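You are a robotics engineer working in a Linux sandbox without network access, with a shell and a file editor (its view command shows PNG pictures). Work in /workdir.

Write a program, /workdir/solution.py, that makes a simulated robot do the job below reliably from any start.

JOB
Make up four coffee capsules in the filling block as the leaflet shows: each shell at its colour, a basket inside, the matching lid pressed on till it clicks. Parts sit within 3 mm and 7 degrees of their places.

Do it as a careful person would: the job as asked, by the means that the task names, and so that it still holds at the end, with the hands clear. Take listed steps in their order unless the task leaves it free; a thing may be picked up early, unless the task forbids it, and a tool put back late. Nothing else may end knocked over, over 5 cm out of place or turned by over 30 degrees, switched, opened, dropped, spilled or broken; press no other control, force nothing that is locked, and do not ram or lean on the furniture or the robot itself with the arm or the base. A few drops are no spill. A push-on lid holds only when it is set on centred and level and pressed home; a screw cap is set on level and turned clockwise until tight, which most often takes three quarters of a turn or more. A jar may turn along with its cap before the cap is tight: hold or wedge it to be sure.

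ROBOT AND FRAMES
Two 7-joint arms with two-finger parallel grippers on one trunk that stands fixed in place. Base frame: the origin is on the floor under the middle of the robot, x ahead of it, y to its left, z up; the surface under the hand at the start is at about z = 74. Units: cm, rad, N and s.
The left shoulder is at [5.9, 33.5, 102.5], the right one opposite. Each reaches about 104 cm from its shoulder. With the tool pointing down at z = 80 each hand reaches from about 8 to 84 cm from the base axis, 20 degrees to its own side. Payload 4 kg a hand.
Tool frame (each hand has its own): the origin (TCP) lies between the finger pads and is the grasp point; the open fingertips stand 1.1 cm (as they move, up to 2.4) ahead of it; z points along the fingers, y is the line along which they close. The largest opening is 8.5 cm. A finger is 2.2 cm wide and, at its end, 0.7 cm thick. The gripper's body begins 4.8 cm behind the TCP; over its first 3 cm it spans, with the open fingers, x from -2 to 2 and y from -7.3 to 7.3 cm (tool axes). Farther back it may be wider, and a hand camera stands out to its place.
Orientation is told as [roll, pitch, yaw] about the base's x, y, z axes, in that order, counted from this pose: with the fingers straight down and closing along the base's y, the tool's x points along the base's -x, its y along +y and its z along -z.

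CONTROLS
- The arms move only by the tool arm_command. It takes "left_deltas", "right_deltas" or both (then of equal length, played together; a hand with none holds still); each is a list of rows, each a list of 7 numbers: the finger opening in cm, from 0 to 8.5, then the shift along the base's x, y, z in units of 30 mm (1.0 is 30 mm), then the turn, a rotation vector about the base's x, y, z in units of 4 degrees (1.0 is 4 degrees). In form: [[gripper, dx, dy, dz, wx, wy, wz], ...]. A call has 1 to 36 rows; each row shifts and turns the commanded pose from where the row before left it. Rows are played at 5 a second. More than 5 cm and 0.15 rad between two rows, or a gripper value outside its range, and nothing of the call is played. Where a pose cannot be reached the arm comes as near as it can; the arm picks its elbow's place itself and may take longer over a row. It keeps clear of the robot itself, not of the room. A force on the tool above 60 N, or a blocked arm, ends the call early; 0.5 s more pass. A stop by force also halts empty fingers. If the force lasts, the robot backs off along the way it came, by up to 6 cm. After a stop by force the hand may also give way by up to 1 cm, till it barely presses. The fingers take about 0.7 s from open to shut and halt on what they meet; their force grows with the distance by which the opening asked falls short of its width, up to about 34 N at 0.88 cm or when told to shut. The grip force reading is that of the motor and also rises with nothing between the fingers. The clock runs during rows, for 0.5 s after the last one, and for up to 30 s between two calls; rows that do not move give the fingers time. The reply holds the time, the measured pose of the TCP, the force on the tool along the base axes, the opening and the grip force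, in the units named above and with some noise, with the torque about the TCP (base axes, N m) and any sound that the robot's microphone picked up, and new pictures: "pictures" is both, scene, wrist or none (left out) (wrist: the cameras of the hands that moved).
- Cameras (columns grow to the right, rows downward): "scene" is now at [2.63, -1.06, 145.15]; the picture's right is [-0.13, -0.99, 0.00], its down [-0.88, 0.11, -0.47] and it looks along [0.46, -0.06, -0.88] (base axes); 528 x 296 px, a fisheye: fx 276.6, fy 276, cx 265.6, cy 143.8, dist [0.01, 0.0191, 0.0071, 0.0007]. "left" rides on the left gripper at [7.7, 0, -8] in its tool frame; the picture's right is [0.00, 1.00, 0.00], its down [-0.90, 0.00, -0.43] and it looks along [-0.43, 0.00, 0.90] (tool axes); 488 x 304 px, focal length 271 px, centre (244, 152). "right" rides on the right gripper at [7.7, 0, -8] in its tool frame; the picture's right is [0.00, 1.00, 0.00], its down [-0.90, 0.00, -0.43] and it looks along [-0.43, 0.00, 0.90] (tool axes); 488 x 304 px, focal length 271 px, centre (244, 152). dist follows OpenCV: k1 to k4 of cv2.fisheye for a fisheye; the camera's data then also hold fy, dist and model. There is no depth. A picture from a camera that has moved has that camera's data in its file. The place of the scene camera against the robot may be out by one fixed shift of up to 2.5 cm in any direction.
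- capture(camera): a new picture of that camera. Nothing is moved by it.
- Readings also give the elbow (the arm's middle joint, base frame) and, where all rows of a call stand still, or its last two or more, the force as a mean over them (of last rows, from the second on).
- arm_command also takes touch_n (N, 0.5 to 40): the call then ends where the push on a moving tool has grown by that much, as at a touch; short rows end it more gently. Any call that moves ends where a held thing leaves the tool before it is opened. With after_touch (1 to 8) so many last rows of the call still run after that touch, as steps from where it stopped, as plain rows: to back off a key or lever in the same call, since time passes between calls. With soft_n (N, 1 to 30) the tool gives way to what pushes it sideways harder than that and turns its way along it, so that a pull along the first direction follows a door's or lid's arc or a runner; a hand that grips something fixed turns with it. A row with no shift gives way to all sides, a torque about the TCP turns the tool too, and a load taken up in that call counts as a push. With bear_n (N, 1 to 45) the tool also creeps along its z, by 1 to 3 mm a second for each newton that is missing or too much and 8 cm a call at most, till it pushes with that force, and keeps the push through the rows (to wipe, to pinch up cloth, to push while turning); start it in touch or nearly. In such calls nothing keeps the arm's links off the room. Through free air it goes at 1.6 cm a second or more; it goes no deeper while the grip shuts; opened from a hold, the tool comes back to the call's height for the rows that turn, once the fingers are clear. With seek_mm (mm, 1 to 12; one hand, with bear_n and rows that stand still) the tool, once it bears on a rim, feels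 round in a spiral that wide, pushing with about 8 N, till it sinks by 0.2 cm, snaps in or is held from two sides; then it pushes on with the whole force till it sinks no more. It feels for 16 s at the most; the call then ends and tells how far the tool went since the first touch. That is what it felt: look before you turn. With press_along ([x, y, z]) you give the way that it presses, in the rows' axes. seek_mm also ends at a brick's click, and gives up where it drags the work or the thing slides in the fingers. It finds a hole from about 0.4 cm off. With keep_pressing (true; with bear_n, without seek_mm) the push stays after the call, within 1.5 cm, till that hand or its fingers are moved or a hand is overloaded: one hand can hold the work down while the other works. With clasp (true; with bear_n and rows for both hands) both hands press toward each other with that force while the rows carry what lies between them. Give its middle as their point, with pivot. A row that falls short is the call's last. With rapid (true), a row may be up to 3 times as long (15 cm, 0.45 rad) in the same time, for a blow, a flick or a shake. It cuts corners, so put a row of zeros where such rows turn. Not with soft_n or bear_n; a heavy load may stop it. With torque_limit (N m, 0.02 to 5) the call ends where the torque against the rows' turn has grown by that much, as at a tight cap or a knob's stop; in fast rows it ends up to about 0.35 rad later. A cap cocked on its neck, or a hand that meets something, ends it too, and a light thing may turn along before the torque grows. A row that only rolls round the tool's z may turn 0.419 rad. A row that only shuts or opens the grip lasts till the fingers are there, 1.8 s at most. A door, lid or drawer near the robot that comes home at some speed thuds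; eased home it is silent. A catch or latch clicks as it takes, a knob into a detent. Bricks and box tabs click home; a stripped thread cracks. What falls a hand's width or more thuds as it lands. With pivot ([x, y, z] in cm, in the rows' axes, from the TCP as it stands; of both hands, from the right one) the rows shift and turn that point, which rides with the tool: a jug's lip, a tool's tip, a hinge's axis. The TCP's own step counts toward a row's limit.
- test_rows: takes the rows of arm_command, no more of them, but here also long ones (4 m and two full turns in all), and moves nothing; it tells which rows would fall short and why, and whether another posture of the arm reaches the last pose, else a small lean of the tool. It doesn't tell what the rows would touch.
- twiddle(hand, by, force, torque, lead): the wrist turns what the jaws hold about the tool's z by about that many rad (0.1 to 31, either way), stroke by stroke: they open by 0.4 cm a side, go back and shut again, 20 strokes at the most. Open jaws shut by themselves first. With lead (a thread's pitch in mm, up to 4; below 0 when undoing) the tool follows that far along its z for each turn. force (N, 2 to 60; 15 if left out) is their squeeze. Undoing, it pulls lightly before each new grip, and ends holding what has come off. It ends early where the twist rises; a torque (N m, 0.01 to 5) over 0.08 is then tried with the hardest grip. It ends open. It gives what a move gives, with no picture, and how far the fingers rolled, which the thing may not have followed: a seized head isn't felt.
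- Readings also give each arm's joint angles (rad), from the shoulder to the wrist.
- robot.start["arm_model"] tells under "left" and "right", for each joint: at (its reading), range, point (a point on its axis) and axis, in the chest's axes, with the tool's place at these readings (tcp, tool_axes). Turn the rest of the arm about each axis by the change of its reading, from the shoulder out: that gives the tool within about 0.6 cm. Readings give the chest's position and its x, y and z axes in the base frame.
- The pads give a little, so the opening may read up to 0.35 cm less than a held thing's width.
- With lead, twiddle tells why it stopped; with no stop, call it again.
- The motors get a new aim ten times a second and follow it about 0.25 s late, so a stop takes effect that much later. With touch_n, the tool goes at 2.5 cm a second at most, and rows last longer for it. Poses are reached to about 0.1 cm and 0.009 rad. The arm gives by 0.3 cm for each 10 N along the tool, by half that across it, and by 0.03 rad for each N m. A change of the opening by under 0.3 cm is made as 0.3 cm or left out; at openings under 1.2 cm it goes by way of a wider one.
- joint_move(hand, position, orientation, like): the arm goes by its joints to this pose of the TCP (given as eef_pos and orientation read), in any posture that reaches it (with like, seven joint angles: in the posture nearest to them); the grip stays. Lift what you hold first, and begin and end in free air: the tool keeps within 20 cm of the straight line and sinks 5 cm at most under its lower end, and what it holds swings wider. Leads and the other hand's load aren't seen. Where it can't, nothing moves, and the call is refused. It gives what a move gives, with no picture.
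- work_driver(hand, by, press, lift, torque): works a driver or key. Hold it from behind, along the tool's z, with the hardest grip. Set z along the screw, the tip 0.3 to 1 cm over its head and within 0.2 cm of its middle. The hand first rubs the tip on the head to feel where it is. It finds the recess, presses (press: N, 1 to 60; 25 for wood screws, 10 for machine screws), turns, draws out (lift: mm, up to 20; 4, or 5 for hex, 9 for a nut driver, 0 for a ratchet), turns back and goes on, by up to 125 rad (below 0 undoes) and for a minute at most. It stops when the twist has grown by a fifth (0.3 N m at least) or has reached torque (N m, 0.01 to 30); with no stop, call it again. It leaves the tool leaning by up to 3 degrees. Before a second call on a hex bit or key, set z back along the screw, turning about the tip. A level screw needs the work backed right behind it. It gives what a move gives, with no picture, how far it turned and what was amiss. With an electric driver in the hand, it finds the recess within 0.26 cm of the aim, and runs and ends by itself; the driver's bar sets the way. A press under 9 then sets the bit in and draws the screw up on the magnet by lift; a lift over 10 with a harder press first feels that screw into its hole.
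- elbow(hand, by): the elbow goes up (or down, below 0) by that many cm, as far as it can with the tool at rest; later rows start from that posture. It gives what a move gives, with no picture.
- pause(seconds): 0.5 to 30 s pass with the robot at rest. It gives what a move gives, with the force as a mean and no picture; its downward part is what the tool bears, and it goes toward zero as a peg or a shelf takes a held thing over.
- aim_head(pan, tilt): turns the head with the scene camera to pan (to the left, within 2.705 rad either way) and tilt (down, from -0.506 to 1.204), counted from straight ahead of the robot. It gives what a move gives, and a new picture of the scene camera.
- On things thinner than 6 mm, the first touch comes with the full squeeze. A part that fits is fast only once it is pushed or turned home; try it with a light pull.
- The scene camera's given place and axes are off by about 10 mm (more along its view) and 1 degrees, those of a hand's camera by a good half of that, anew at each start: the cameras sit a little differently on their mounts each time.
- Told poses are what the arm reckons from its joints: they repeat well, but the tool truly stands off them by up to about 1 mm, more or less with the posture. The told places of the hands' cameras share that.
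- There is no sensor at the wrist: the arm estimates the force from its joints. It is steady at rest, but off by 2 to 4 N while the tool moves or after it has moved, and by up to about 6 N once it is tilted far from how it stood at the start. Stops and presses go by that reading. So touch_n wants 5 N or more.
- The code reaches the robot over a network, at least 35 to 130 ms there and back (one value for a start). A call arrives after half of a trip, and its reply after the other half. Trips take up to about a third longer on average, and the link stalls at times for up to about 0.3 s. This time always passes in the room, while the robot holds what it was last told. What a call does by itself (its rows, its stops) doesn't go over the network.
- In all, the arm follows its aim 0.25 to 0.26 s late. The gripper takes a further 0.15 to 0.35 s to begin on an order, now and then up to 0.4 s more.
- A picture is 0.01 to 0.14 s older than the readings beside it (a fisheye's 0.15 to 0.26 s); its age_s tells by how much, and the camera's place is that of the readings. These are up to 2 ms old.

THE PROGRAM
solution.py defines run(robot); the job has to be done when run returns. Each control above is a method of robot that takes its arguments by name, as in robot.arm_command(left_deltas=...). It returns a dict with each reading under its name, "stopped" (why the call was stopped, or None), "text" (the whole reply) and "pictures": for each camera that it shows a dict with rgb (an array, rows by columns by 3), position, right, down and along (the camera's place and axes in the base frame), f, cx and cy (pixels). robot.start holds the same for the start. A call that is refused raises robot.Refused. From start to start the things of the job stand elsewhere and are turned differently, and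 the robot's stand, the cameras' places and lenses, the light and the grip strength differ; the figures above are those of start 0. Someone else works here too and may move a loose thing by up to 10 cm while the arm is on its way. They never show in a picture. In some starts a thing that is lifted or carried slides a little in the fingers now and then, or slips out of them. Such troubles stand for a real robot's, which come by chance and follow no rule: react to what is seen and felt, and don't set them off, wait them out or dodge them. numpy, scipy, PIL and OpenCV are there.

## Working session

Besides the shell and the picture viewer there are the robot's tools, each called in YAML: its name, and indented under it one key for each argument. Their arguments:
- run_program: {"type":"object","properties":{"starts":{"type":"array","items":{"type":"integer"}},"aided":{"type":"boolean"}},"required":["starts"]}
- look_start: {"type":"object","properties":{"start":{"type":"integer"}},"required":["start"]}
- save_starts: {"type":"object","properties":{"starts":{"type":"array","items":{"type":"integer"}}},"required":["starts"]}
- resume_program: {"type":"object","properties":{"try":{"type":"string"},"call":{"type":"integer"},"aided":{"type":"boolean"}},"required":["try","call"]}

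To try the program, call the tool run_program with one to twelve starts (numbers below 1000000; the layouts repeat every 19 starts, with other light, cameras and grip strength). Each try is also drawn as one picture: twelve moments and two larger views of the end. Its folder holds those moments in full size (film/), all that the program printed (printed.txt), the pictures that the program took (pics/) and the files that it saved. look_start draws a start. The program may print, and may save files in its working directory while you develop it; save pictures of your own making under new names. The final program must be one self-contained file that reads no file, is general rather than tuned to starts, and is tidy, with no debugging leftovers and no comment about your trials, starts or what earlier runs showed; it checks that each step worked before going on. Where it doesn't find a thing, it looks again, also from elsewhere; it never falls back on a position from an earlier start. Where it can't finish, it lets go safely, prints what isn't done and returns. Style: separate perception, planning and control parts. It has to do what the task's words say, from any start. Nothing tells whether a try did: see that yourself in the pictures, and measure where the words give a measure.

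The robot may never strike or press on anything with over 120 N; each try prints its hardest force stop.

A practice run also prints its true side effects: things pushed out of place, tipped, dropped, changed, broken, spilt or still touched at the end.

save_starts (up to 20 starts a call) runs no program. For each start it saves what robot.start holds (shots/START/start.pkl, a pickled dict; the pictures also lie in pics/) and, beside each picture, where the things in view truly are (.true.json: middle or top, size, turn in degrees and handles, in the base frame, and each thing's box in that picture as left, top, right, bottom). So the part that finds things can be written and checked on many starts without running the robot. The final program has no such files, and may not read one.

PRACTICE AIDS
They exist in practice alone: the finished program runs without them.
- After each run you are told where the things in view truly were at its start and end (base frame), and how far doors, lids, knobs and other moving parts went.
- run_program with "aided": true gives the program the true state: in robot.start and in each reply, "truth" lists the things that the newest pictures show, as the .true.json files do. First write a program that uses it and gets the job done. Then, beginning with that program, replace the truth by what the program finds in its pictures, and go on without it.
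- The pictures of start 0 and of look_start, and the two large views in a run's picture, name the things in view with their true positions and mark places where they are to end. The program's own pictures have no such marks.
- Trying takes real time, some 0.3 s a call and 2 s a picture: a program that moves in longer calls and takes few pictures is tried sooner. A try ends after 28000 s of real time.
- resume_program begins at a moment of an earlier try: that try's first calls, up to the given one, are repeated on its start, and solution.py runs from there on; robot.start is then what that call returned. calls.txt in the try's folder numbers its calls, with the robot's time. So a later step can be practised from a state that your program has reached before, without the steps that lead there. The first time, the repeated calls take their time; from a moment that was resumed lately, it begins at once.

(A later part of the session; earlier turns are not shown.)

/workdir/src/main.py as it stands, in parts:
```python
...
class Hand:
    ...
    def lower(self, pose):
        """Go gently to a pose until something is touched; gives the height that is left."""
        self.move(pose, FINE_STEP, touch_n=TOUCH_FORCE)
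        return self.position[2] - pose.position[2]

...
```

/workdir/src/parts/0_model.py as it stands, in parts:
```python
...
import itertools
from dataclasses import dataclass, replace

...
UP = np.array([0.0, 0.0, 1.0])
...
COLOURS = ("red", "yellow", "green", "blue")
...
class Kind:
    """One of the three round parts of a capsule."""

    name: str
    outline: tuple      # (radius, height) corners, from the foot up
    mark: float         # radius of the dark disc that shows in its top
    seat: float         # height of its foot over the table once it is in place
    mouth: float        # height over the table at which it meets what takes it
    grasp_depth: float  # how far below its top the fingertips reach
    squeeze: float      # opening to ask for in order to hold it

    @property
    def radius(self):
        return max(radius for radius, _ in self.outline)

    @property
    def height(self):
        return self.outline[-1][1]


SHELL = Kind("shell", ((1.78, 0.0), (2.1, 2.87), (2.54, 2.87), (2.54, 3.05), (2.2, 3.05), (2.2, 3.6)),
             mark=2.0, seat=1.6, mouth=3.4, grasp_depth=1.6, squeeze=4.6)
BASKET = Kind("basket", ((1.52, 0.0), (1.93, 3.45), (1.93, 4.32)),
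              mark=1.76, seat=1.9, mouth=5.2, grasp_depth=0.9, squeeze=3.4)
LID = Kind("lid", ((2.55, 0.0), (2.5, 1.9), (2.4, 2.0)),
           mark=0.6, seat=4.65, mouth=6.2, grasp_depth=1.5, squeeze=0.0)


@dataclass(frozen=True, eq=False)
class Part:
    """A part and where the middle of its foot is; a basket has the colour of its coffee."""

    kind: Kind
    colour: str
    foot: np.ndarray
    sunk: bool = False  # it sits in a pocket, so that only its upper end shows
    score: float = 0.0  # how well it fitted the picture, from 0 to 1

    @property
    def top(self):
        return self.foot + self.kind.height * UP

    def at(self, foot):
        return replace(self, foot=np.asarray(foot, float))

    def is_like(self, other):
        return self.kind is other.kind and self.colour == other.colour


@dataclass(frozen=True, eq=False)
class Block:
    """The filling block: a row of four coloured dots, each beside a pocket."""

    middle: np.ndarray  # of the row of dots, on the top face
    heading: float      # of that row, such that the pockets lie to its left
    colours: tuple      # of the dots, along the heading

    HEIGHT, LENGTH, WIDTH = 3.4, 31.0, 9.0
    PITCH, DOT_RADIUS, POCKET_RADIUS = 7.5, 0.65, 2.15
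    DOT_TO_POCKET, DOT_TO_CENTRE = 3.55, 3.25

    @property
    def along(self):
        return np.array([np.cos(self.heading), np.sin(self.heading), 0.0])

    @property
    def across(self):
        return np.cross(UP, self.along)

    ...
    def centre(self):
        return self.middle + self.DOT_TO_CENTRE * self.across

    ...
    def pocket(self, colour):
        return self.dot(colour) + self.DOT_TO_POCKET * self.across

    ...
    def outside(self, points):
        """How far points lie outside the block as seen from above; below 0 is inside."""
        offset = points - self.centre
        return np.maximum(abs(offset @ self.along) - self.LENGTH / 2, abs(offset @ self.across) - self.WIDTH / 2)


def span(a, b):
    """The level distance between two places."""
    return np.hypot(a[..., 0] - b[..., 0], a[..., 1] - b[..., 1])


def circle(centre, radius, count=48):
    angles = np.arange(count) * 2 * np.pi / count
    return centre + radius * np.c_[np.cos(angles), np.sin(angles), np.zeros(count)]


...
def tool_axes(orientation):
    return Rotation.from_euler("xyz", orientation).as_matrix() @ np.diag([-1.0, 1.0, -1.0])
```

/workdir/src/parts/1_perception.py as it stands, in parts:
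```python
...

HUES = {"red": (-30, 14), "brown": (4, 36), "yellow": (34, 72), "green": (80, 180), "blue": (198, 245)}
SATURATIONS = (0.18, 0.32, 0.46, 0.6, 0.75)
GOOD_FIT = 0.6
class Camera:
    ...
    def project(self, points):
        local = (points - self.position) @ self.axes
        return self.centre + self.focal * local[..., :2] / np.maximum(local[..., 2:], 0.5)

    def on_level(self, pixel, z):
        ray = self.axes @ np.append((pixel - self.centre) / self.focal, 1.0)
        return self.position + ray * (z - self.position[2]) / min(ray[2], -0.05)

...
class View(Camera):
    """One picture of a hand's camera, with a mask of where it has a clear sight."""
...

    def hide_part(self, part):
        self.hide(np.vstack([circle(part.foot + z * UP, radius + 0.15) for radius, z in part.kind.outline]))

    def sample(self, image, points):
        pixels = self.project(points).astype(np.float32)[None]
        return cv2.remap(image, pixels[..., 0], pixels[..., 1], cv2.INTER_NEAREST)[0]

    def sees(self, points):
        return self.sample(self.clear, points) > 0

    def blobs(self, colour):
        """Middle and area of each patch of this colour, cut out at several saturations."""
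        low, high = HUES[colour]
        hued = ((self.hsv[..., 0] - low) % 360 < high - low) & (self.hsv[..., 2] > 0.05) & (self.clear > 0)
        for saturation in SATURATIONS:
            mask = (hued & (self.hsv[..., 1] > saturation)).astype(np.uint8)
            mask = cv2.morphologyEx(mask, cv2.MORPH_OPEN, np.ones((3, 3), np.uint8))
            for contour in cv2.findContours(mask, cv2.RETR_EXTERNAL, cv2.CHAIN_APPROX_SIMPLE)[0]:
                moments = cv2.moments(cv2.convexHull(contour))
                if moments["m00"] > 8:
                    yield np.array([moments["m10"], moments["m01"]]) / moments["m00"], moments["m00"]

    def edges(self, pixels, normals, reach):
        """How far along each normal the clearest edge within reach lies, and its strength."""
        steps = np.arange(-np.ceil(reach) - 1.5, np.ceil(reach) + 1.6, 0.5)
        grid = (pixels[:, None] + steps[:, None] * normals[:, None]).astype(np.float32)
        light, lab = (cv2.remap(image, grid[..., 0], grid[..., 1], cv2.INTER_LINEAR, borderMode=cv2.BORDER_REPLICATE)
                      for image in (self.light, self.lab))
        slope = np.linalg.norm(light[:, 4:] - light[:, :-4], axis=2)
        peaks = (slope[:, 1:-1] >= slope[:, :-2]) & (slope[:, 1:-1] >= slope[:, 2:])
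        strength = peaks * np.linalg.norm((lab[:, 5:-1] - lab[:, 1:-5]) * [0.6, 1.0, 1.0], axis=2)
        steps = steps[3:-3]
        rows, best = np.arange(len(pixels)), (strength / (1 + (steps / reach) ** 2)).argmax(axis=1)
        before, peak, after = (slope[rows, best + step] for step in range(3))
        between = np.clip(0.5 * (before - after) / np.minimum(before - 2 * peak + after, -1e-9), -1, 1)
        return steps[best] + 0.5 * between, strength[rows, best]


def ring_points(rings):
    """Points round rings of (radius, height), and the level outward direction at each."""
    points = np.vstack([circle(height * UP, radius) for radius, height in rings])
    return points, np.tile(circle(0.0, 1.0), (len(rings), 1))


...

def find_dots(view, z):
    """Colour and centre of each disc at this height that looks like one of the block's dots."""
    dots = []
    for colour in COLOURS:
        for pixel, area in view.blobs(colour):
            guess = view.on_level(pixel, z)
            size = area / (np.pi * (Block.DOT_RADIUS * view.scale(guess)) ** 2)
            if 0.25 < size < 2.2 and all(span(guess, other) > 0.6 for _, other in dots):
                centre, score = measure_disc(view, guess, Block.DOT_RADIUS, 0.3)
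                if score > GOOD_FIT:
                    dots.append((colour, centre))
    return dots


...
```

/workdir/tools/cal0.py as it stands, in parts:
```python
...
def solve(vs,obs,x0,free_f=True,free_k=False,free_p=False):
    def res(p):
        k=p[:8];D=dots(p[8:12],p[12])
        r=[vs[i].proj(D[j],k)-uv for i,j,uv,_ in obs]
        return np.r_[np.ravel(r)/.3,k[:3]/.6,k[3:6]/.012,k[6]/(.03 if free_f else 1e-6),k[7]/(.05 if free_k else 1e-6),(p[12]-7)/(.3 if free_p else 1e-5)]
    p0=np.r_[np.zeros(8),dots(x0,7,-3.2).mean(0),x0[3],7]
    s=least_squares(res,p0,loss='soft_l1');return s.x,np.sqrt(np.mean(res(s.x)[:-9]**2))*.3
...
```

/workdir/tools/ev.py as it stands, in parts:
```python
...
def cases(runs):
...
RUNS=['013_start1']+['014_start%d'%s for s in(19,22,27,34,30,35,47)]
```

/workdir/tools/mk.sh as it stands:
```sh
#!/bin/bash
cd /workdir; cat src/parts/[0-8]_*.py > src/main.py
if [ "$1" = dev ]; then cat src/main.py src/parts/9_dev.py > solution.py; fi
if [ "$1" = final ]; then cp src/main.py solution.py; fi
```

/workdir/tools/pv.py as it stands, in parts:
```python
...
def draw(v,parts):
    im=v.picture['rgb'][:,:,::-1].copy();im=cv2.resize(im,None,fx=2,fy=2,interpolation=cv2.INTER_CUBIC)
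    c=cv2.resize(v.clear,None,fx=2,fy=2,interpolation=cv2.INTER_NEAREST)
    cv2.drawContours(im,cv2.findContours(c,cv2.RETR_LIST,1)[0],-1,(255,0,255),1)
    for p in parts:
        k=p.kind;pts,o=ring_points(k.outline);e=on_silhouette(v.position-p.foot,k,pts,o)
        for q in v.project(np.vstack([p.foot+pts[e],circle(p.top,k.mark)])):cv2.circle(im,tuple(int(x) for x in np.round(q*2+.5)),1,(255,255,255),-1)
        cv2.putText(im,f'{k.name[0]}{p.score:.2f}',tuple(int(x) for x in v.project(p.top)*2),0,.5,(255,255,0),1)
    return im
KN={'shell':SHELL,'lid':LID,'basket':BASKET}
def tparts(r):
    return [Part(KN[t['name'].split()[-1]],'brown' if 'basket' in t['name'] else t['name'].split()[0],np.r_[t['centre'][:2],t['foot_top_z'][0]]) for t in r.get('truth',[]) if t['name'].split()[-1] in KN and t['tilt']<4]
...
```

View /workdir/view/a.png

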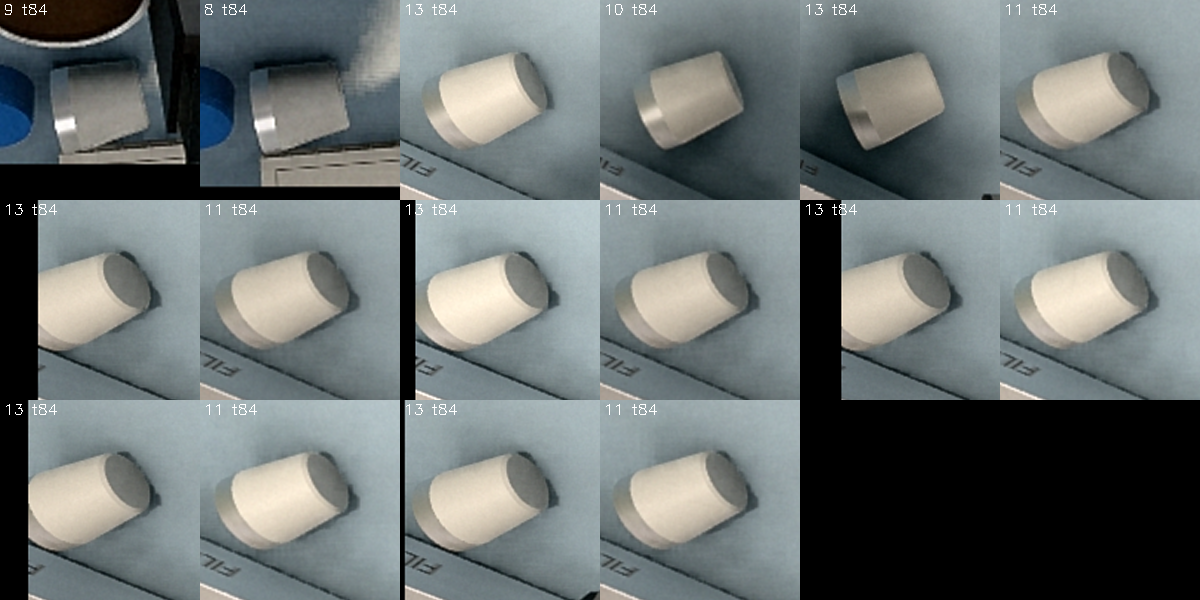

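```bash
cd /workdir/src/parts; python - <<'EOF'
s=open('0_model.py').read()
a=s.index('@dataclass(frozen=True, eq=False)\nclass Part');b=s.index('@dataclass(frozen=True, eq=False)\nclass Block')
s=s[:a]+'''@dataclass(frozen=True, eq=False)
class Part:
    """A part, by the middle of its foot and its axis. A basket has the colour of its coffee."""

    kind: Kind
    colour: str
    foot: np.ndarray
    axis: np.ndarray = field(default_factory=UP.copy)
    sunk: bool = False  # it sits in a pocket, so that only its upper end shows
    score: float = 0.0  # how well it fitted the picture, from 0 to 1

    @property
    def top(self):
        return self.foot + self.kind.height * self.axis

    @property
    def middle(self):
        return (self.foot + self.top) / 2

    @property
    def tilt(self):
        return np.arccos(np.clip(self.axis[2], -1, 1))

    @property
    def upright(self):
        return self.tilt < 0.5

    @property
    def heading(self):
        """The level direction in which the top of a lying part points."""
        return np.arctan2(self.axis[1], self.axis[0])

    @property
    def frame(self):
        return Rotation.from_euler("yz", [self.tilt, self.heading]).as_matrix()

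    @property
    def z_range(self):
        """The heights of its lowest and its highest point."""
        radii, heights = np.array(self.kind.outline).T
        centres, spreads = self.foot[2] + heights * self.axis[2], radii * np.sin(self.tilt)
        return min(centres - spreads), max(centres + spreads)

    def shifted(self, by):
        return replace(self, foot=self.foot + by)

    def turned(self, rotation_vector):
        axis = Rotation.from_rotvec(rotation_vector).apply(self.axis)
        return replace(self, foot=self.middle - self.kind.height / 2 * axis, axis=axis)

    def resting_on(self, z):
        return self.shifted((z - self.z_range[0]) * UP)

    def is_like(self, other):
        return self.kind is other.kind and self.colour == other.colour


'''+s[b:]
s=s.replace('import dataclass, replace','import dataclass, field, replace')
s=s.replace('''    squeeze: float      # opening to ask for in order to hold it
''','''    squeeze: float      # opening to ask for in order to hold it
    fallen_tilts: tuple  # of its axis, in the ways that it comes to rest when it falls over
''')
s=s.replace('squeeze=4.6)','squeeze=4.6, fallen_tilts=(1.31,))').replace('squeeze=3.4)','squeeze=3.4, fallen_tilts=(1.46,))').replace('squeeze=0.0)','squeeze=0.0, fallen_tilts=(1.59, np.pi))')
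s=s.replace('''def circle(centre, radius, count=48):
    angles = np.arange(count) * 2 * np.pi / count
    return centre + radius * np.c_[np.cos(angles), np.sin(angles), np.zeros(count)]
''','''def direction(angle):
    return np.stack([np.cos(angle), np.sin(angle), np.zeros_like(angle)], axis=-1)


def circle(centre, radius):
    return centre + radius * direction(np.linspace(0, 2 * np.pi, 48, endpoint=False))
''')
s=s.replace('return np.array([np.cos(self.heading), np.sin(self.heading), 0.0])','return direction(self.heading)')
open('0_model.py','w').write(s)

s=open('1_perception.py').read()
a=s.index('    def hide_part');b=s.index('    def sample');s=s[:a]+s[b:]
a=s.index('    def blobs');b=s.index('    def edges')
s=s[:a]+'''    def blobs(self, colour):
        """Middle and area of each patch of this colour, cut out at several saturations."""
        hued = is_hue(self.hsv[..., 0], colour) & (self.hsv[..., 2] > 0.05)
        return [blob for saturation in SATURATIONS for blob in self._patches(hued & (self.hsv[..., 1] > saturation))]

    def pale_blobs(self):
        """Middle and area of each patch that is warmer in tone than its surroundings."""
        warmth = np.clip(4 * self.lab[..., 2] + 128, 0, 255).astype(np.uint8)
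        excess = (warmth.astype(int) - cv2.medianBlur(warmth, 121)) / 4
        return [blob for level in (2.5, 4, 6, 9) for blob in self._patches(excess > level)]

    def _patches(self, mask):
        mask = cv2.morphologyEx(mask.astype(np.uint8) & self.clear, cv2.MORPH_OPEN, np.ones((3, 3), np.uint8))
        for contour in cv2.findContours(mask, cv2.RETR_EXTERNAL, cv2.CHAIN_APPROX_SIMPLE)[0]:
            moments = cv2.moments(cv2.convexHull(contour))
            if moments["m00"] > 8:
                yield np.array([moments["m10"], moments["m01"]]) / moments["m00"], moments["m00"]

'''+s[b:]
a=s.index('def ring_points');b=s.index('def find_dots')
s=s[:a]+'''def is_hue(hue, colour):
    low, high = HUES[colour]
    return (hue - low) % 360 < high - low


def has_colour(view, points, colour):
    """Whether most of those of the points that are in sight show this colour."""
    hue, saturation, _ = view.sample(view.hsv, points)[view.sees(points)].T
    return len(hue) > 0 and np.mean(is_hue(hue, colour) & (saturation > SATURATIONS[0])) > 0.6


def ring(radius, height):
    """Points round an edge that circles the z axis, each with the direction in which it runs."""
    outward = circle(0.0, 1.0)
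    return np.stack([radius * outward + height * UP, np.cross(UP, outward)], axis=1)


def flanks(eye, lower, upper):
    """Points, each with its direction, on the two lines along which a cone about z turns out of sight."""
    (r0, z0), (r1, z1) = lower, upper
    cosine = (r0 + (r1 - r0) * (eye[2] - z0) / (z1 - z0)) / max(np.hypot(*eye[:2]), 1e-6)
    angles = np.arctan2(eye[1], eye[0]) + np.arccos(cosine) * np.array([-1, 1]) if abs(cosine) < 1 else []
    ends = [(r0 * direction(angle) + z0 * UP, r1 * direction(angle) + z1 * UP) for angle in angles]
    edges = [(a + share * (b - a), (b - a) / np.linalg.norm(b - a))
             for a, b in ends for share in np.linspace(0.15, 0.85, round(3 * (z1 - z0)))]
    return np.reshape(edges, (-1, 2, 3))


def on_silhouette(eye, kind, points):
    """Which points of a part (eye and points in its own frame) stand against the background."""
    radii, heights = np.array(kind.outline).T
    rays = (points - eye) / np.linalg.norm(points - eye, axis=1, keepdims=True)
    probes = points[:, None] + rays[:, None] * np.arange(-5, 5, 0.08)[:, None]
    widths = np.interp(probes[..., 2], heights, radii) * (abs(probes[..., 2] - kind.height / 2) < kind.height / 2 - 0.03)
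    return np.all(np.hypot(probes[..., 0], probes[..., 1]) > widths - 0.04, axis=1)


def visible_edges(view, part):
    """The edges of a part that a picture can show, counted from its middle, and how many are its mark's."""
    kind, frame = part.kind, part.frame
    eye = (view.position - part.foot) @ frame
    mark = ring(kind.mark, kind.height)
    if eye[2] < kind.height + 0.3 * np.linalg.norm(eye):
        mark = mark[:0]
    elif kind is SHELL:
        mark = mark[mark[:, 0, :2] @ eye[:2] >= 0]
    walls = [(lower, upper) for lower, upper in zip(kind.outline, kind.outline[1:]) if upper[1] - lower[1] > 0.8]
    outline = np.vstack([ring(*corner) for corner in kind.outline] + [flanks(eye, *wall) for wall in walls])
    points, runs = outline[:, 0], outline[:, 1]
    shown = np.linalg.norm(np.cross(runs, points - eye), axis=1) > 0.3 * np.linalg.norm(eye)
    shown &= np.linalg.norm(points[:, None] - mark[:, 0], axis=2).min(axis=1, initial=np.inf) > 0.3
    shown &= points[:, 2] > (kind.mouth - kind.seat if part.sunk else -1)
    shown[shown] = on_silhouette(eye, kind, points[shown])
    return (np.vstack([mark, outline[shown]]) - [kind.height / 2 * UP, np.zeros(3)]) @ frame.T, len(mark)


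def fit_edges(view, place, edges, slack, play, hinge=None):
    """Move a rigid set of edge points about a place till they lie on edges of the picture.

    They may be off by slack sideways, their height is known to within play, and they may turn about hinge.
    Gives the shift, the turn, which points are in clear sight and which of them found their edge.
    """
    hinge = np.zeros(3) if hinge is None else hinge
    scale = view.scale(place)
    tolerance = max(0.7, 0.05 * scale)
    stiffness = np.diag([0.01, 0.01, (4 * tolerance / play) ** 2, 1.0])
    motion = np.zeros(4)
    for reach in np.maximum(np.array([slack, slack, slack / 2, slack / 4, 0.12, 0.12]) * scale, 2.5):
        arms, runs = np.swapaxes(edges @ Rotation.from_rotvec(motion[3] * hinge).as_matrix().T, 0, 1)
        points = place + motion[:3] + arms
        seen = view.sees(points)
        if seen.sum() < 10:
            return motion[:3], motion[3] * hinge, seen, np.zeros_like(seen)
        pixels = view.project(points)
        along, *flows = ((view.project(points + 0.01 * way) - pixels) / 0.01
                         for way in (runs, *np.eye(3), np.cross(hinge, arms)))
        normals = along[:, ::-1] * [1, -1] / np.linalg.norm(along, axis=1, keepdims=True)
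        slopes = np.column_stack([(flow * normals).sum(axis=1) for flow in flows])
        misses, strength = view.edges(pixels, normals, reach)
        usable, step = seen & (strength > 2.0), np.zeros(4)
        for width in np.geomspace(reach, 0.6 * tolerance, 6):
            weighted = slopes.T * usable / (1 + ((misses - slopes @ step) / width) ** 2)
            step = np.linalg.solve(weighted @ slopes + stiffness, weighted @ misses - stiffness @ motion)
        motion += step
    return motion[:3], motion[3] * hinge, seen, usable & (abs(misses - slopes @ step) < tolerance)


def share_matched(seen, matched):
    return matched.sum() / max(seen.sum(), 0.6 * len(seen)) if len(seen) else 1.0


def measure_disc(view, centre, radius, slack):
    """The centre of a level disc near the given one, and how well it fits (0 to 1)."""
    shift, _, seen, matched = fit_edges(view, centre, ring(radius, 0.0), slack, play=20.0)
    if not 0.75 < view.scale(centre + shift) / view.scale(centre) < 1.25 or seen.mean() < 0.8:
        return centre, 0.0
    return view.on_level(view.project(centre + shift), centre[2]), share_matched(seen, matched)


def fit_part(view, guess, slack=0.6, play=0.1, hinge=None):
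    """A part of this shape fitted to the edges near the guess, with its score."""
    edges, marks = visible_edges(view, guess)
    shift, turn, seen, matched = fit_edges(view, guess.middle, edges, slack, play, hinge)
    score = min(share_matched(seen, matched), share_matched(seen[:marks], matched[:marks]) + 0.15)
    return replace(guess.shifted(shift).turned(turn), score=score)


def measure_part(view, guess, play=0.1):
    """A part near the guess that rests as the guess does; it has no score unless its colour is right."""
    part = fit_part(view, guess, play=play, hinge=UP)
    if part.upright:
        genuine = has_colour(view, circle(part.top, 1.3), part.colour)
    else:
        part = fit_part(view, part, slack=0.3, play=play, hinge=UP)
        genuine = part.kind is BASKET or has_colour(view, circle(part.middle, 0.8), part.colour)
    return part if genuine else replace(part, score=0.0)


def measure_held(view, guess, closing_axis):
    """A part between the fingers, which may have slid there or swung about the line that they close along."""
    straight = fit_part(view, guess, play=0.5)
    swings = [fit_part(view, guess.turned(angle * closing_axis), play=0.5, hinge=closing_axis) for angle in (-0.2, 0, 0.2)]
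    swung = fit_part(view, max(swings, key=lambda part: part.score), slack=0.2, play=0.5, hinge=closing_axis)
    return swung if swung.score > straight.score and swung.axis @ guess.axis < np.cos(0.05) else straight


def best_fits(view, guesses, least_score, others=()):
    """The parts that these guesses lead to: the best one for each place in the picture that is not taken."""
    parts = list(others)
    for part in sorted((measure_part(view, guess) for guess in guesses), key=lambda part: -part.score):
        pixel, scale = view.project(part.top), view.scale(part.top)
        if part.score > least_score and all(span(view.project(other.top), pixel) > 2 * scale and
                                            span(other.middle, part.middle) > 2.5 for other in parts):
            parts.append(part)
    return parts[len(others):]


def resting_places(view, pixel, kind, colour, height, block):
    """The ways in which a part could stand if its axis, at this height, shows at this pixel."""
    on_table, on_block, seated = (view.on_level(pixel, block.table_z + z + height) - height * UP
                                  for z in (0.0, block.HEIGHT, kind.seat))
    if block.outside(on_table) > 1.0:
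        yield Part(kind, colour, on_table)
    if block.outside(on_block) < 0.5:
        yield Part(kind, colour, on_block)
    if any(span(seated, block.pocket(pocket)) < 1.2 for pocket in COLOURS):
        yield Part(kind, colour, seated, sunk=True)


def find_parts(view, block):
    """All upright parts that the picture shows."""
    guesses = []
    for colour in HUES:
        sought = [(BASKET, BASKET.mark, BASKET.height)] if colour == "brown" else \\
            [(SHELL, SHELL.radius, 0.75 * SHELL.height), (LID, LID.radius, 0.5 * LID.height)]
        for (pixel, area), (kind, radius, height) in itertools.product(view.blobs(colour), sought):
            for guess in resting_places(view, pixel, kind, colour, height, block):
                size = area / (np.pi * (radius * view.scale(guess.foot + height * UP)) ** 2)
                known = any(other.is_like(guess) and np.linalg.norm(other.foot - guess.foot) < 0.3 for other in guesses)
                if 0.4 < size < 1.9 and not known:
                    guesses.append(guess)
    return best_fits(view, guesses, GOOD_FIT)


def find_fallen(view, like, others, block):
    """The parts like this one that lie fallen over on the table, apart from the others that are known."""
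    kind, places = like.kind, []
    for pixel, area in view.pale_blobs() if kind is BASKET else view.blobs(like.colour):
        place = view.on_level(pixel, block.table_z + kind.height / 2)
        size = area / (2 * kind.radius * kind.height * view.scale(place) ** 2)
        taken = [other.middle for other in others if span(other.middle, place) < 2.0]
        if 0.4 < size < 2.6 and block.outside(place) > 1 and not taken and all(span(place, each) > 0.5 for each in places):
            places.append(place)
    guesses = []
    for place, tilt in itertools.product(places, kind.fallen_tilts):
        for heading in np.linspace(0, 2 * np.pi, 12 if tilt < 3 else 1, endpoint=False):
            axis = np.sin(tilt) * direction(heading) + np.cos(tilt) * UP
            guess = Part(kind, like.colour, place - kind.height / 2 * axis, axis).resting_on(block.table_z)
            guesses.append(guess.shifted(view.on_level(view.project(place), guess.middle[2]) - guess.middle))
    return best_fits(view, guesses, GOOD_FIT, others)


'''+s[b:]
s=s.replace('"red": (-30, 14), "brown": (4, 36)','"red": (-30, 10), "brown": (8, 36)')
open('1_perception.py','w').write(s)
EOF
cd /workdir; tools/mk.sh; python - <<'EOF'
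s=open('/workdir/tools/pv.py').read()
s=s.replace('''        k=p.kind;pts,o=ring_points(k.outline);e=on_silhouette(v.position-p.foot,k,pts,o)
        for q in v.project(np.vstack([p.foot+pts[e],circle(p.top,k.mark)])):''','''        k=p.kind
        for q in v.project(p.middle+visible_edges(v,p)[0][:,0]):''')
open('/workdir/tools/pv.py','w').write(s)
EOF
cat > tools/ev1.py <<'EOF'
import sys;sys.path[:0]=['tools','src']
from ev import *
R=defaultdict(list);bad=[]
for run,i,t,side,r,m,b in cases(sys.argv[1:] or RUNS):
    for who,kn,col,foot,sunk,k in r.get('meas',[]):
        tp=[p for p in tparts(r) if p.kind.name==kn and np.linalg.norm(p.foot-foot)<1]
        v=View(r,side,m);g=Part(KN[kn],col,foot+np.random.RandomState(i).randn(3)*[.12,.12,.05],sunk=sunk)
        p=measure_held(v,g,tool_axes(r[side+'_orientation'])[:,1]) if who=='measure_load' else measure_part(v,g,**k)
        if who=='measure_load':
            q=fit_part(v,g,play=.5,hinge=tool_axes(r[side+'_orientation'])[:,1]);R['tilt',kn,''].append([q.score,np.degrees(q.axis@tool_axes(r[side+'_orientation'])[:,0]-UP@tool_axes(r[side+'_orientation'])[:,0])])
            if p.tilt>.01:print('TILT',run,i,t,np.degrees(p.tilt).round(1),p.score.round(2))
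        if not tp: R[who,kn,'absent'].append([p.score,0,0,0]);continue
        d=p.foot-tp[0].foot;e=(v.position-p.foot)*[1,1,0];e/=np.linalg.norm(e)
        R[who,kn,'there'].append([p.score,d@e,np.cross(e,d)[2],d[2]])
        if p.score<.7 or np.hypot(*d[:2])>.3:bad.append((run,i,t,round(p.score,2),round(fit_part(v,g,**k).score,2),d))
for k in sorted(R):
    a=np.array(R[k]);print(k,len(a),'score',np.percentile(a[:,0],[0,5,50,95,100]),'mean',a[:,1:].mean(0),'sd',a[:,1:].std(0))
for x in bad[:25]:print(*x)
EOF
time python tools/ev1.py
```

```text
TILT 014_start19 136 blue shell put/measure_load/look 12.0 0.68
TILT 014_start19 138 blue shell put/measure_load/look 9.4 0.82
TILT 014_start30 151 blue shell put/measure_load/look 6.0 0.58
TILT 014_start30 153 blue shell put/measure_load/look 6.3 0.63
('in_place', 'basket', 'absent') 77 score [0. 0. 0. 0. 0.] mean [0. 0. 0.] sd [0. 0. 0.]
('in_place', 'basket', 'there') 62 score [0.81 0.84 0.87 0.92 0.97] mean [ 0.    0.02 -0.01] sd [0.09 0.05 0.05]
('in_place', 'lid', 'absent') 67 score [0. 0. 0. 0. 0.] mean [0. 0. 0.] sd [0. 0. 0.]
('in_place', 'lid', 'there') 31 score [0.86 0.89 0.96 0.98 1.  ] mean [-0.04  0.03 -0.12] sd [0.09 0.04 0.05]
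('in_place', 'shell', 'absent') 34 score [0. 0. 0. 0. 0.] mean [0. 0. 0.] sd [0. 0. 0.]
('in_place', 'shell', 'there') 65 score [0.68 0.83 0.92 0.97 0.99] mean [0.01 0.03 0.02] sd [0.08 0.05 0.04]
('measure_load', 'basket', 'there') 62 score [0.84 0.9  0.96 0.99 0.99] mean [-0.    0.02  0.01] sd [0.07 0.05 0.04]
('measure_load', 'lid', 'there') 98 score [0.93 0.95 0.99 1.   1.  ] mean [-0.01  0.02 -0.03] sd [0.08 0.05 0.03]
('measure_load', 'shell', 'absent') 2 score [0.68 0.69 0.75 0.81 0.82] mean [0. 0. 0.] sd [0. 0. 0.]
('measure_load', 'shell', 'there') 68 score [0.58 0.74 0.88 0.93 0.97] mean [-0.05  0.02 -0.06] sd [0.17 0.04 0.11]
('still_there', 'basket', 'there') 64 score [0.6  0.62 0.7  0.9  0.92] mean [-0.01  0.02 -0.01] sd [0.08 0.04 0.05]
('still_there', 'lid', 'there') 74 score [0.   0.73 0.9  0.98 1.  ] mean [ 0.02  0.03 -0.01] sd [0.08 0.05 0.03]
('still_there', 'shell', 'absent') 1 score [0. 0. 0. 0. 0.] mean [0. 0. 0.] sd [0. 0. 0.]
('still_there', 'shell', 'there') 66 score [0.62 0.67 0.86 0.93 0.96] mean [-0.01  0.03 -0.01] sd [0.09 0.05 0.04]
('tilt', 'basket', '') 62 score [0.88 0.9  0.96 0.99 1.  ] mean [-0.1] sd [0.19]
('tilt', 'lid', '') 98 score [0.94 0.96 0.99 1.   1.  ] mean [0.26] sd [0.33]
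('tilt', 'shell', '') 70 score [0.49 0.57 0.87 0.93 0.97] mean [-1.17] sd [2.23]
013_start1 101 green shell pick/still_there/look 0.64 0.66 [-0.03 -0.02  0.03]
013_start1 121 blue shell pick/still_there/look 0.67 0.67 [-0.01 -0.02 -0.02]
013_start1 165 yellow basket pick/still_there/look 0.67 0.84 [ 0.06  0.04 -0.03]
013_start1 167 yellow basket pick/still_there/look 0.66 0.83 [0.01 0.02 0.04]
013_start1 187 green basket pick/still_there/look 0.68 0.81 [ 0.09  0.03 -0.02]
013_start1 189 green basket pick/still_there/look 0.63 0.8 [ 0.09  0.01 -0.02]
013_start1 211 blue basket pick/still_there/look 0.65 0.89 [ 0.11  0.03 -0.01]
014_start19 125 blue shell pick/still_there/look 0.66 0.86 [-0.02 -0.07 -0.04]
014_start19 153 red basket pick/still_there/look 0.62 0.84 [-0.11 -0.09 -0.02]
014_start19 196 green basket pick/still_there/look 0.61 0.68 [-0.04  0.04 -0.1 ]
014_start19 198 green basket pick/still_there/look 0.64 0.82 [-0.15  0.03 -0.01]
014_start22 173 yellow basket pick/still_there/look 0.69 0.89 [0.04 0.02 0.1 ]
014_start22 175 yellow basket pick/still_there/look 0.66 0.87 [0.04 0.01 0.07]
014_start22 198 green basket pick/still_there/look 0.67 0.87 [ 0.07 -0.02 -0.01]
014_start27 143 red basket pick/still_there/look 0.66 0.83 [ 0.06 -0.04 -0.1 ]
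014_start27 193 green basket pick/still_there/look 0.69 0.93 [ 0.03 -0.   -0.04]
014_start27 195 green basket pick/still_there/look 0.7 0.96 [ 0.03  0.   -0.06]
014_start34 59 red shell pick/still_there/look 0.67 0.93 [ 0.06 -0.1   0.01]
014_start34 103 green shell pick/still_there/look 0.62 0.83 [ 0.09 -0.06  0.01]
014_start34 124 blue shell pick/still_there/look 0.68 0.89 [ 0.14 -0.05 -0.08]
014_start34 143 red basket pick/still_there/look 0.67 0.76 [ 0.16 -0.08 -0.1 ]
014_start34 168 yellow basket pick/still_there/look 0.66 0.69 [-0.02 -0.1  -0.05]
014_start34 188 green basket pick/still_there/look 0.65 0.72 [ 0.01 -0.05 -0.08]
014_start34 210 blue basket pick/still_there/look 0.69 0.92 [-0.08 -0.06 -0.  ]
014_start30 151 blue shell put/measure_load/look 0.58 0.44 [-0.77 -0.51  0.5 ]
real	0m33.342s
user	0m33.137s
sys	0m1.387s
```

```bash
cd /workdir && ls && wc -l src/parts/*.py && cat src/parts/0_model.py
```

```text
pics
runs
shots
solution.py
src
start0
tools
view
  176 src/parts/0_model.py
  339 src/parts/1_perception.py
  167 src/parts/2_planning.py
  131 src/parts/3_control.py
  292 src/parts/4_job.py
   52 src/parts/9_dev.py
 1157 total
"""Make up four coffee capsules in the filling block: shells, then baskets, then lids.

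Lengths are in cm, angles in rad, forces in N and places in the robot's base frame.
The file has five parts: the things, perception, planning, control and the job itself.
"""
import itertools
from dataclasses import dataclass, field, replace

import cv2
import numpy as np
from scipy.optimize import least_squares
from scipy.spatial.transform import Rotation

# ======================================================================================
# The things
# ======================================================================================

UP = np.array([0.0, 0.0, 1.0])
TABLE_Z = 74.0
COLOURS = ("red", "yellow", "green", "blue")


@dataclass(frozen=True)
class Kind:
    """One of the three round parts of a capsule."""

    name: str
    outline: tuple      # (radius, height) corners, from the foot up
    mark: float         # radius of the dark disc that shows in its top
    seat: float         # height of its foot over the table once it is in place
    mouth: float        # height over the table at which it meets what takes it
    grasp_depth: float  # how far below its top the fingertips reach
    squeeze: float      # opening to ask for in order to hold it
    fallen_tilts: tuple  # of its axis, in the ways that it comes to rest when it falls over

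    @property
    def radius(self):
        return max(radius for radius, _ in self.outline)

    @property
    def height(self):
        return self.outline[-1][1]


SHELL = Kind("shell", ((1.78, 0.0), (2.1, 2.87), (2.54, 2.87), (2.54, 3.05), (2.2, 3.05), (2.2, 3.6)),
             mark=2.0, seat=1.6, mouth=3.4, grasp_depth=1.6, squeeze=4.6, fallen_tilts=(1.31,))
BASKET = Kind("basket", ((1.52, 0.0), (1.93, 3.45), (1.93, 4.32)),
              mark=1.76, seat=1.9, mouth=5.2, grasp_depth=0.9, squeeze=3.4, fallen_tilts=(1.46,))
LID = Kind("lid", ((2.55, 0.0), (2.5, 1.9), (2.4, 2.0)),
           mark=0.6, seat=4.65, mouth=6.2, grasp_depth=1.5, squeeze=0.0, fallen_tilts=(1.59, np.pi))


@dataclass(frozen=True, eq=False)
class Part:
    """A part, by the middle of its foot and its axis. A basket has the colour of its coffee."""

    kind: Kind
    colour: str
    foot: np.ndarray
    axis: np.ndarray = field(default_factory=UP.copy)
    sunk: bool = False  # it sits in a pocket, so that only its upper end shows
    score: float = 0.0  # how well it fitted the picture, from 0 to 1

    @property
    def top(self):
        return self.foot + self.kind.height * self.axis

    @property
    def middle(self):
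        return (self.foot + self.top) / 2

    @property
    def tilt(self):
        return np.arccos(np.clip(self.axis[2], -1, 1))

    @property
    def upright(self):
        return self.tilt < 0.5

    @property
    def heading(self):
        """The level direction in which the top of a lying part points."""
        return np.arctan2(self.axis[1], self.axis[0])

    @property
    def frame(self):
        return Rotation.from_euler("yz", [self.tilt, self.heading]).as_matrix()

    @property
    def z_range(self):
        """The heights of its lowest and its highest point."""
        radii, heights = np.array(self.kind.outline).T
        centres, spreads = self.foot[2] + heights * self.axis[2], radii * np.sin(self.tilt)
        return min(centres - spreads), max(centres + spreads)

    def shifted(self, by):
        return replace(self, foot=self.foot + by)

    def turned(self, rotation_vector):
        axis = Rotation.from_rotvec(rotation_vector).apply(self.axis)
        return replace(self, foot=self.middle - self.kind.height / 2 * axis, axis=axis)

    def resting_on(self, z):
        return self.shifted((z - self.z_range[0]) * UP)

    def is_like(self, other):
        return self.kind is other.kind and self.colour == other.colour


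@dataclass(frozen=True, eq=False)
class Block:
    """The filling block: a row of four coloured dots, each beside a pocket."""

    middle: np.ndarray  # of the row of dots, on the top face
    heading: float      # of that row, such that the pockets lie to its left
    colours: tuple      # of the dots, along the heading

    HEIGHT, LENGTH, WIDTH = 3.4, 31.0, 9.0
    PITCH, DOT_RADIUS, POCKET_RADIUS = 7.5, 0.65, 2.15
    DOT_TO_POCKET, DOT_TO_CENTRE = 3.55, 3.25

    @property
    def along(self):
        return direction(self.heading)

    @property
    def across(self):
        return np.cross(UP, self.along)

    @property
    def centre(self):
        return self.middle + self.DOT_TO_CENTRE * self.across

    @property
    def table_z(self):
        return self.middle[2] - self.HEIGHT

    def dot(self, colour):
        return self.middle + (self.colours.index(colour) - 1.5) * self.PITCH * self.along

    def pocket(self, colour):
        return self.dot(colour) + self.DOT_TO_POCKET * self.across

    def seated(self, kind, colour):
        """The part of this kind as it belongs in the pocket of this colour."""
        foot = self.pocket(colour) + (kind.seat - self.HEIGHT) * UP
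        return Part(kind, "brown" if kind is BASKET else colour, foot, sunk=True)

    def outside(self, points):
        """How far points lie outside the block as seen from above; below 0 is inside."""
        offset = points - self.centre
        return np.maximum(abs(offset @ self.along) - self.LENGTH / 2, abs(offset @ self.across) - self.WIDTH / 2)


def span(a, b):
    """The level distance between two places."""
    return np.hypot(a[..., 0] - b[..., 0], a[..., 1] - b[..., 1])


def direction(angle):
    return np.stack([np.cos(angle), np.sin(angle), np.zeros_like(angle)], axis=-1)


def circle(centre, radius):
    return centre + radius * direction(np.linspace(0, 2 * np.pi, 48, endpoint=False))


def fingertip(opening):
    """How far the fingertips stand ahead of the TCP."""
    return np.interp(opening, [0.0, 3.85, 5.0, 6.5, 8.5], [2.35, 2.21, 2.04, 1.72, 1.05])


def tool_axes(orientation):
    return Rotation.from_euler("xyz", orientation).as_matrix() @ np.diag([-1.0, 1.0, -1.0])
```

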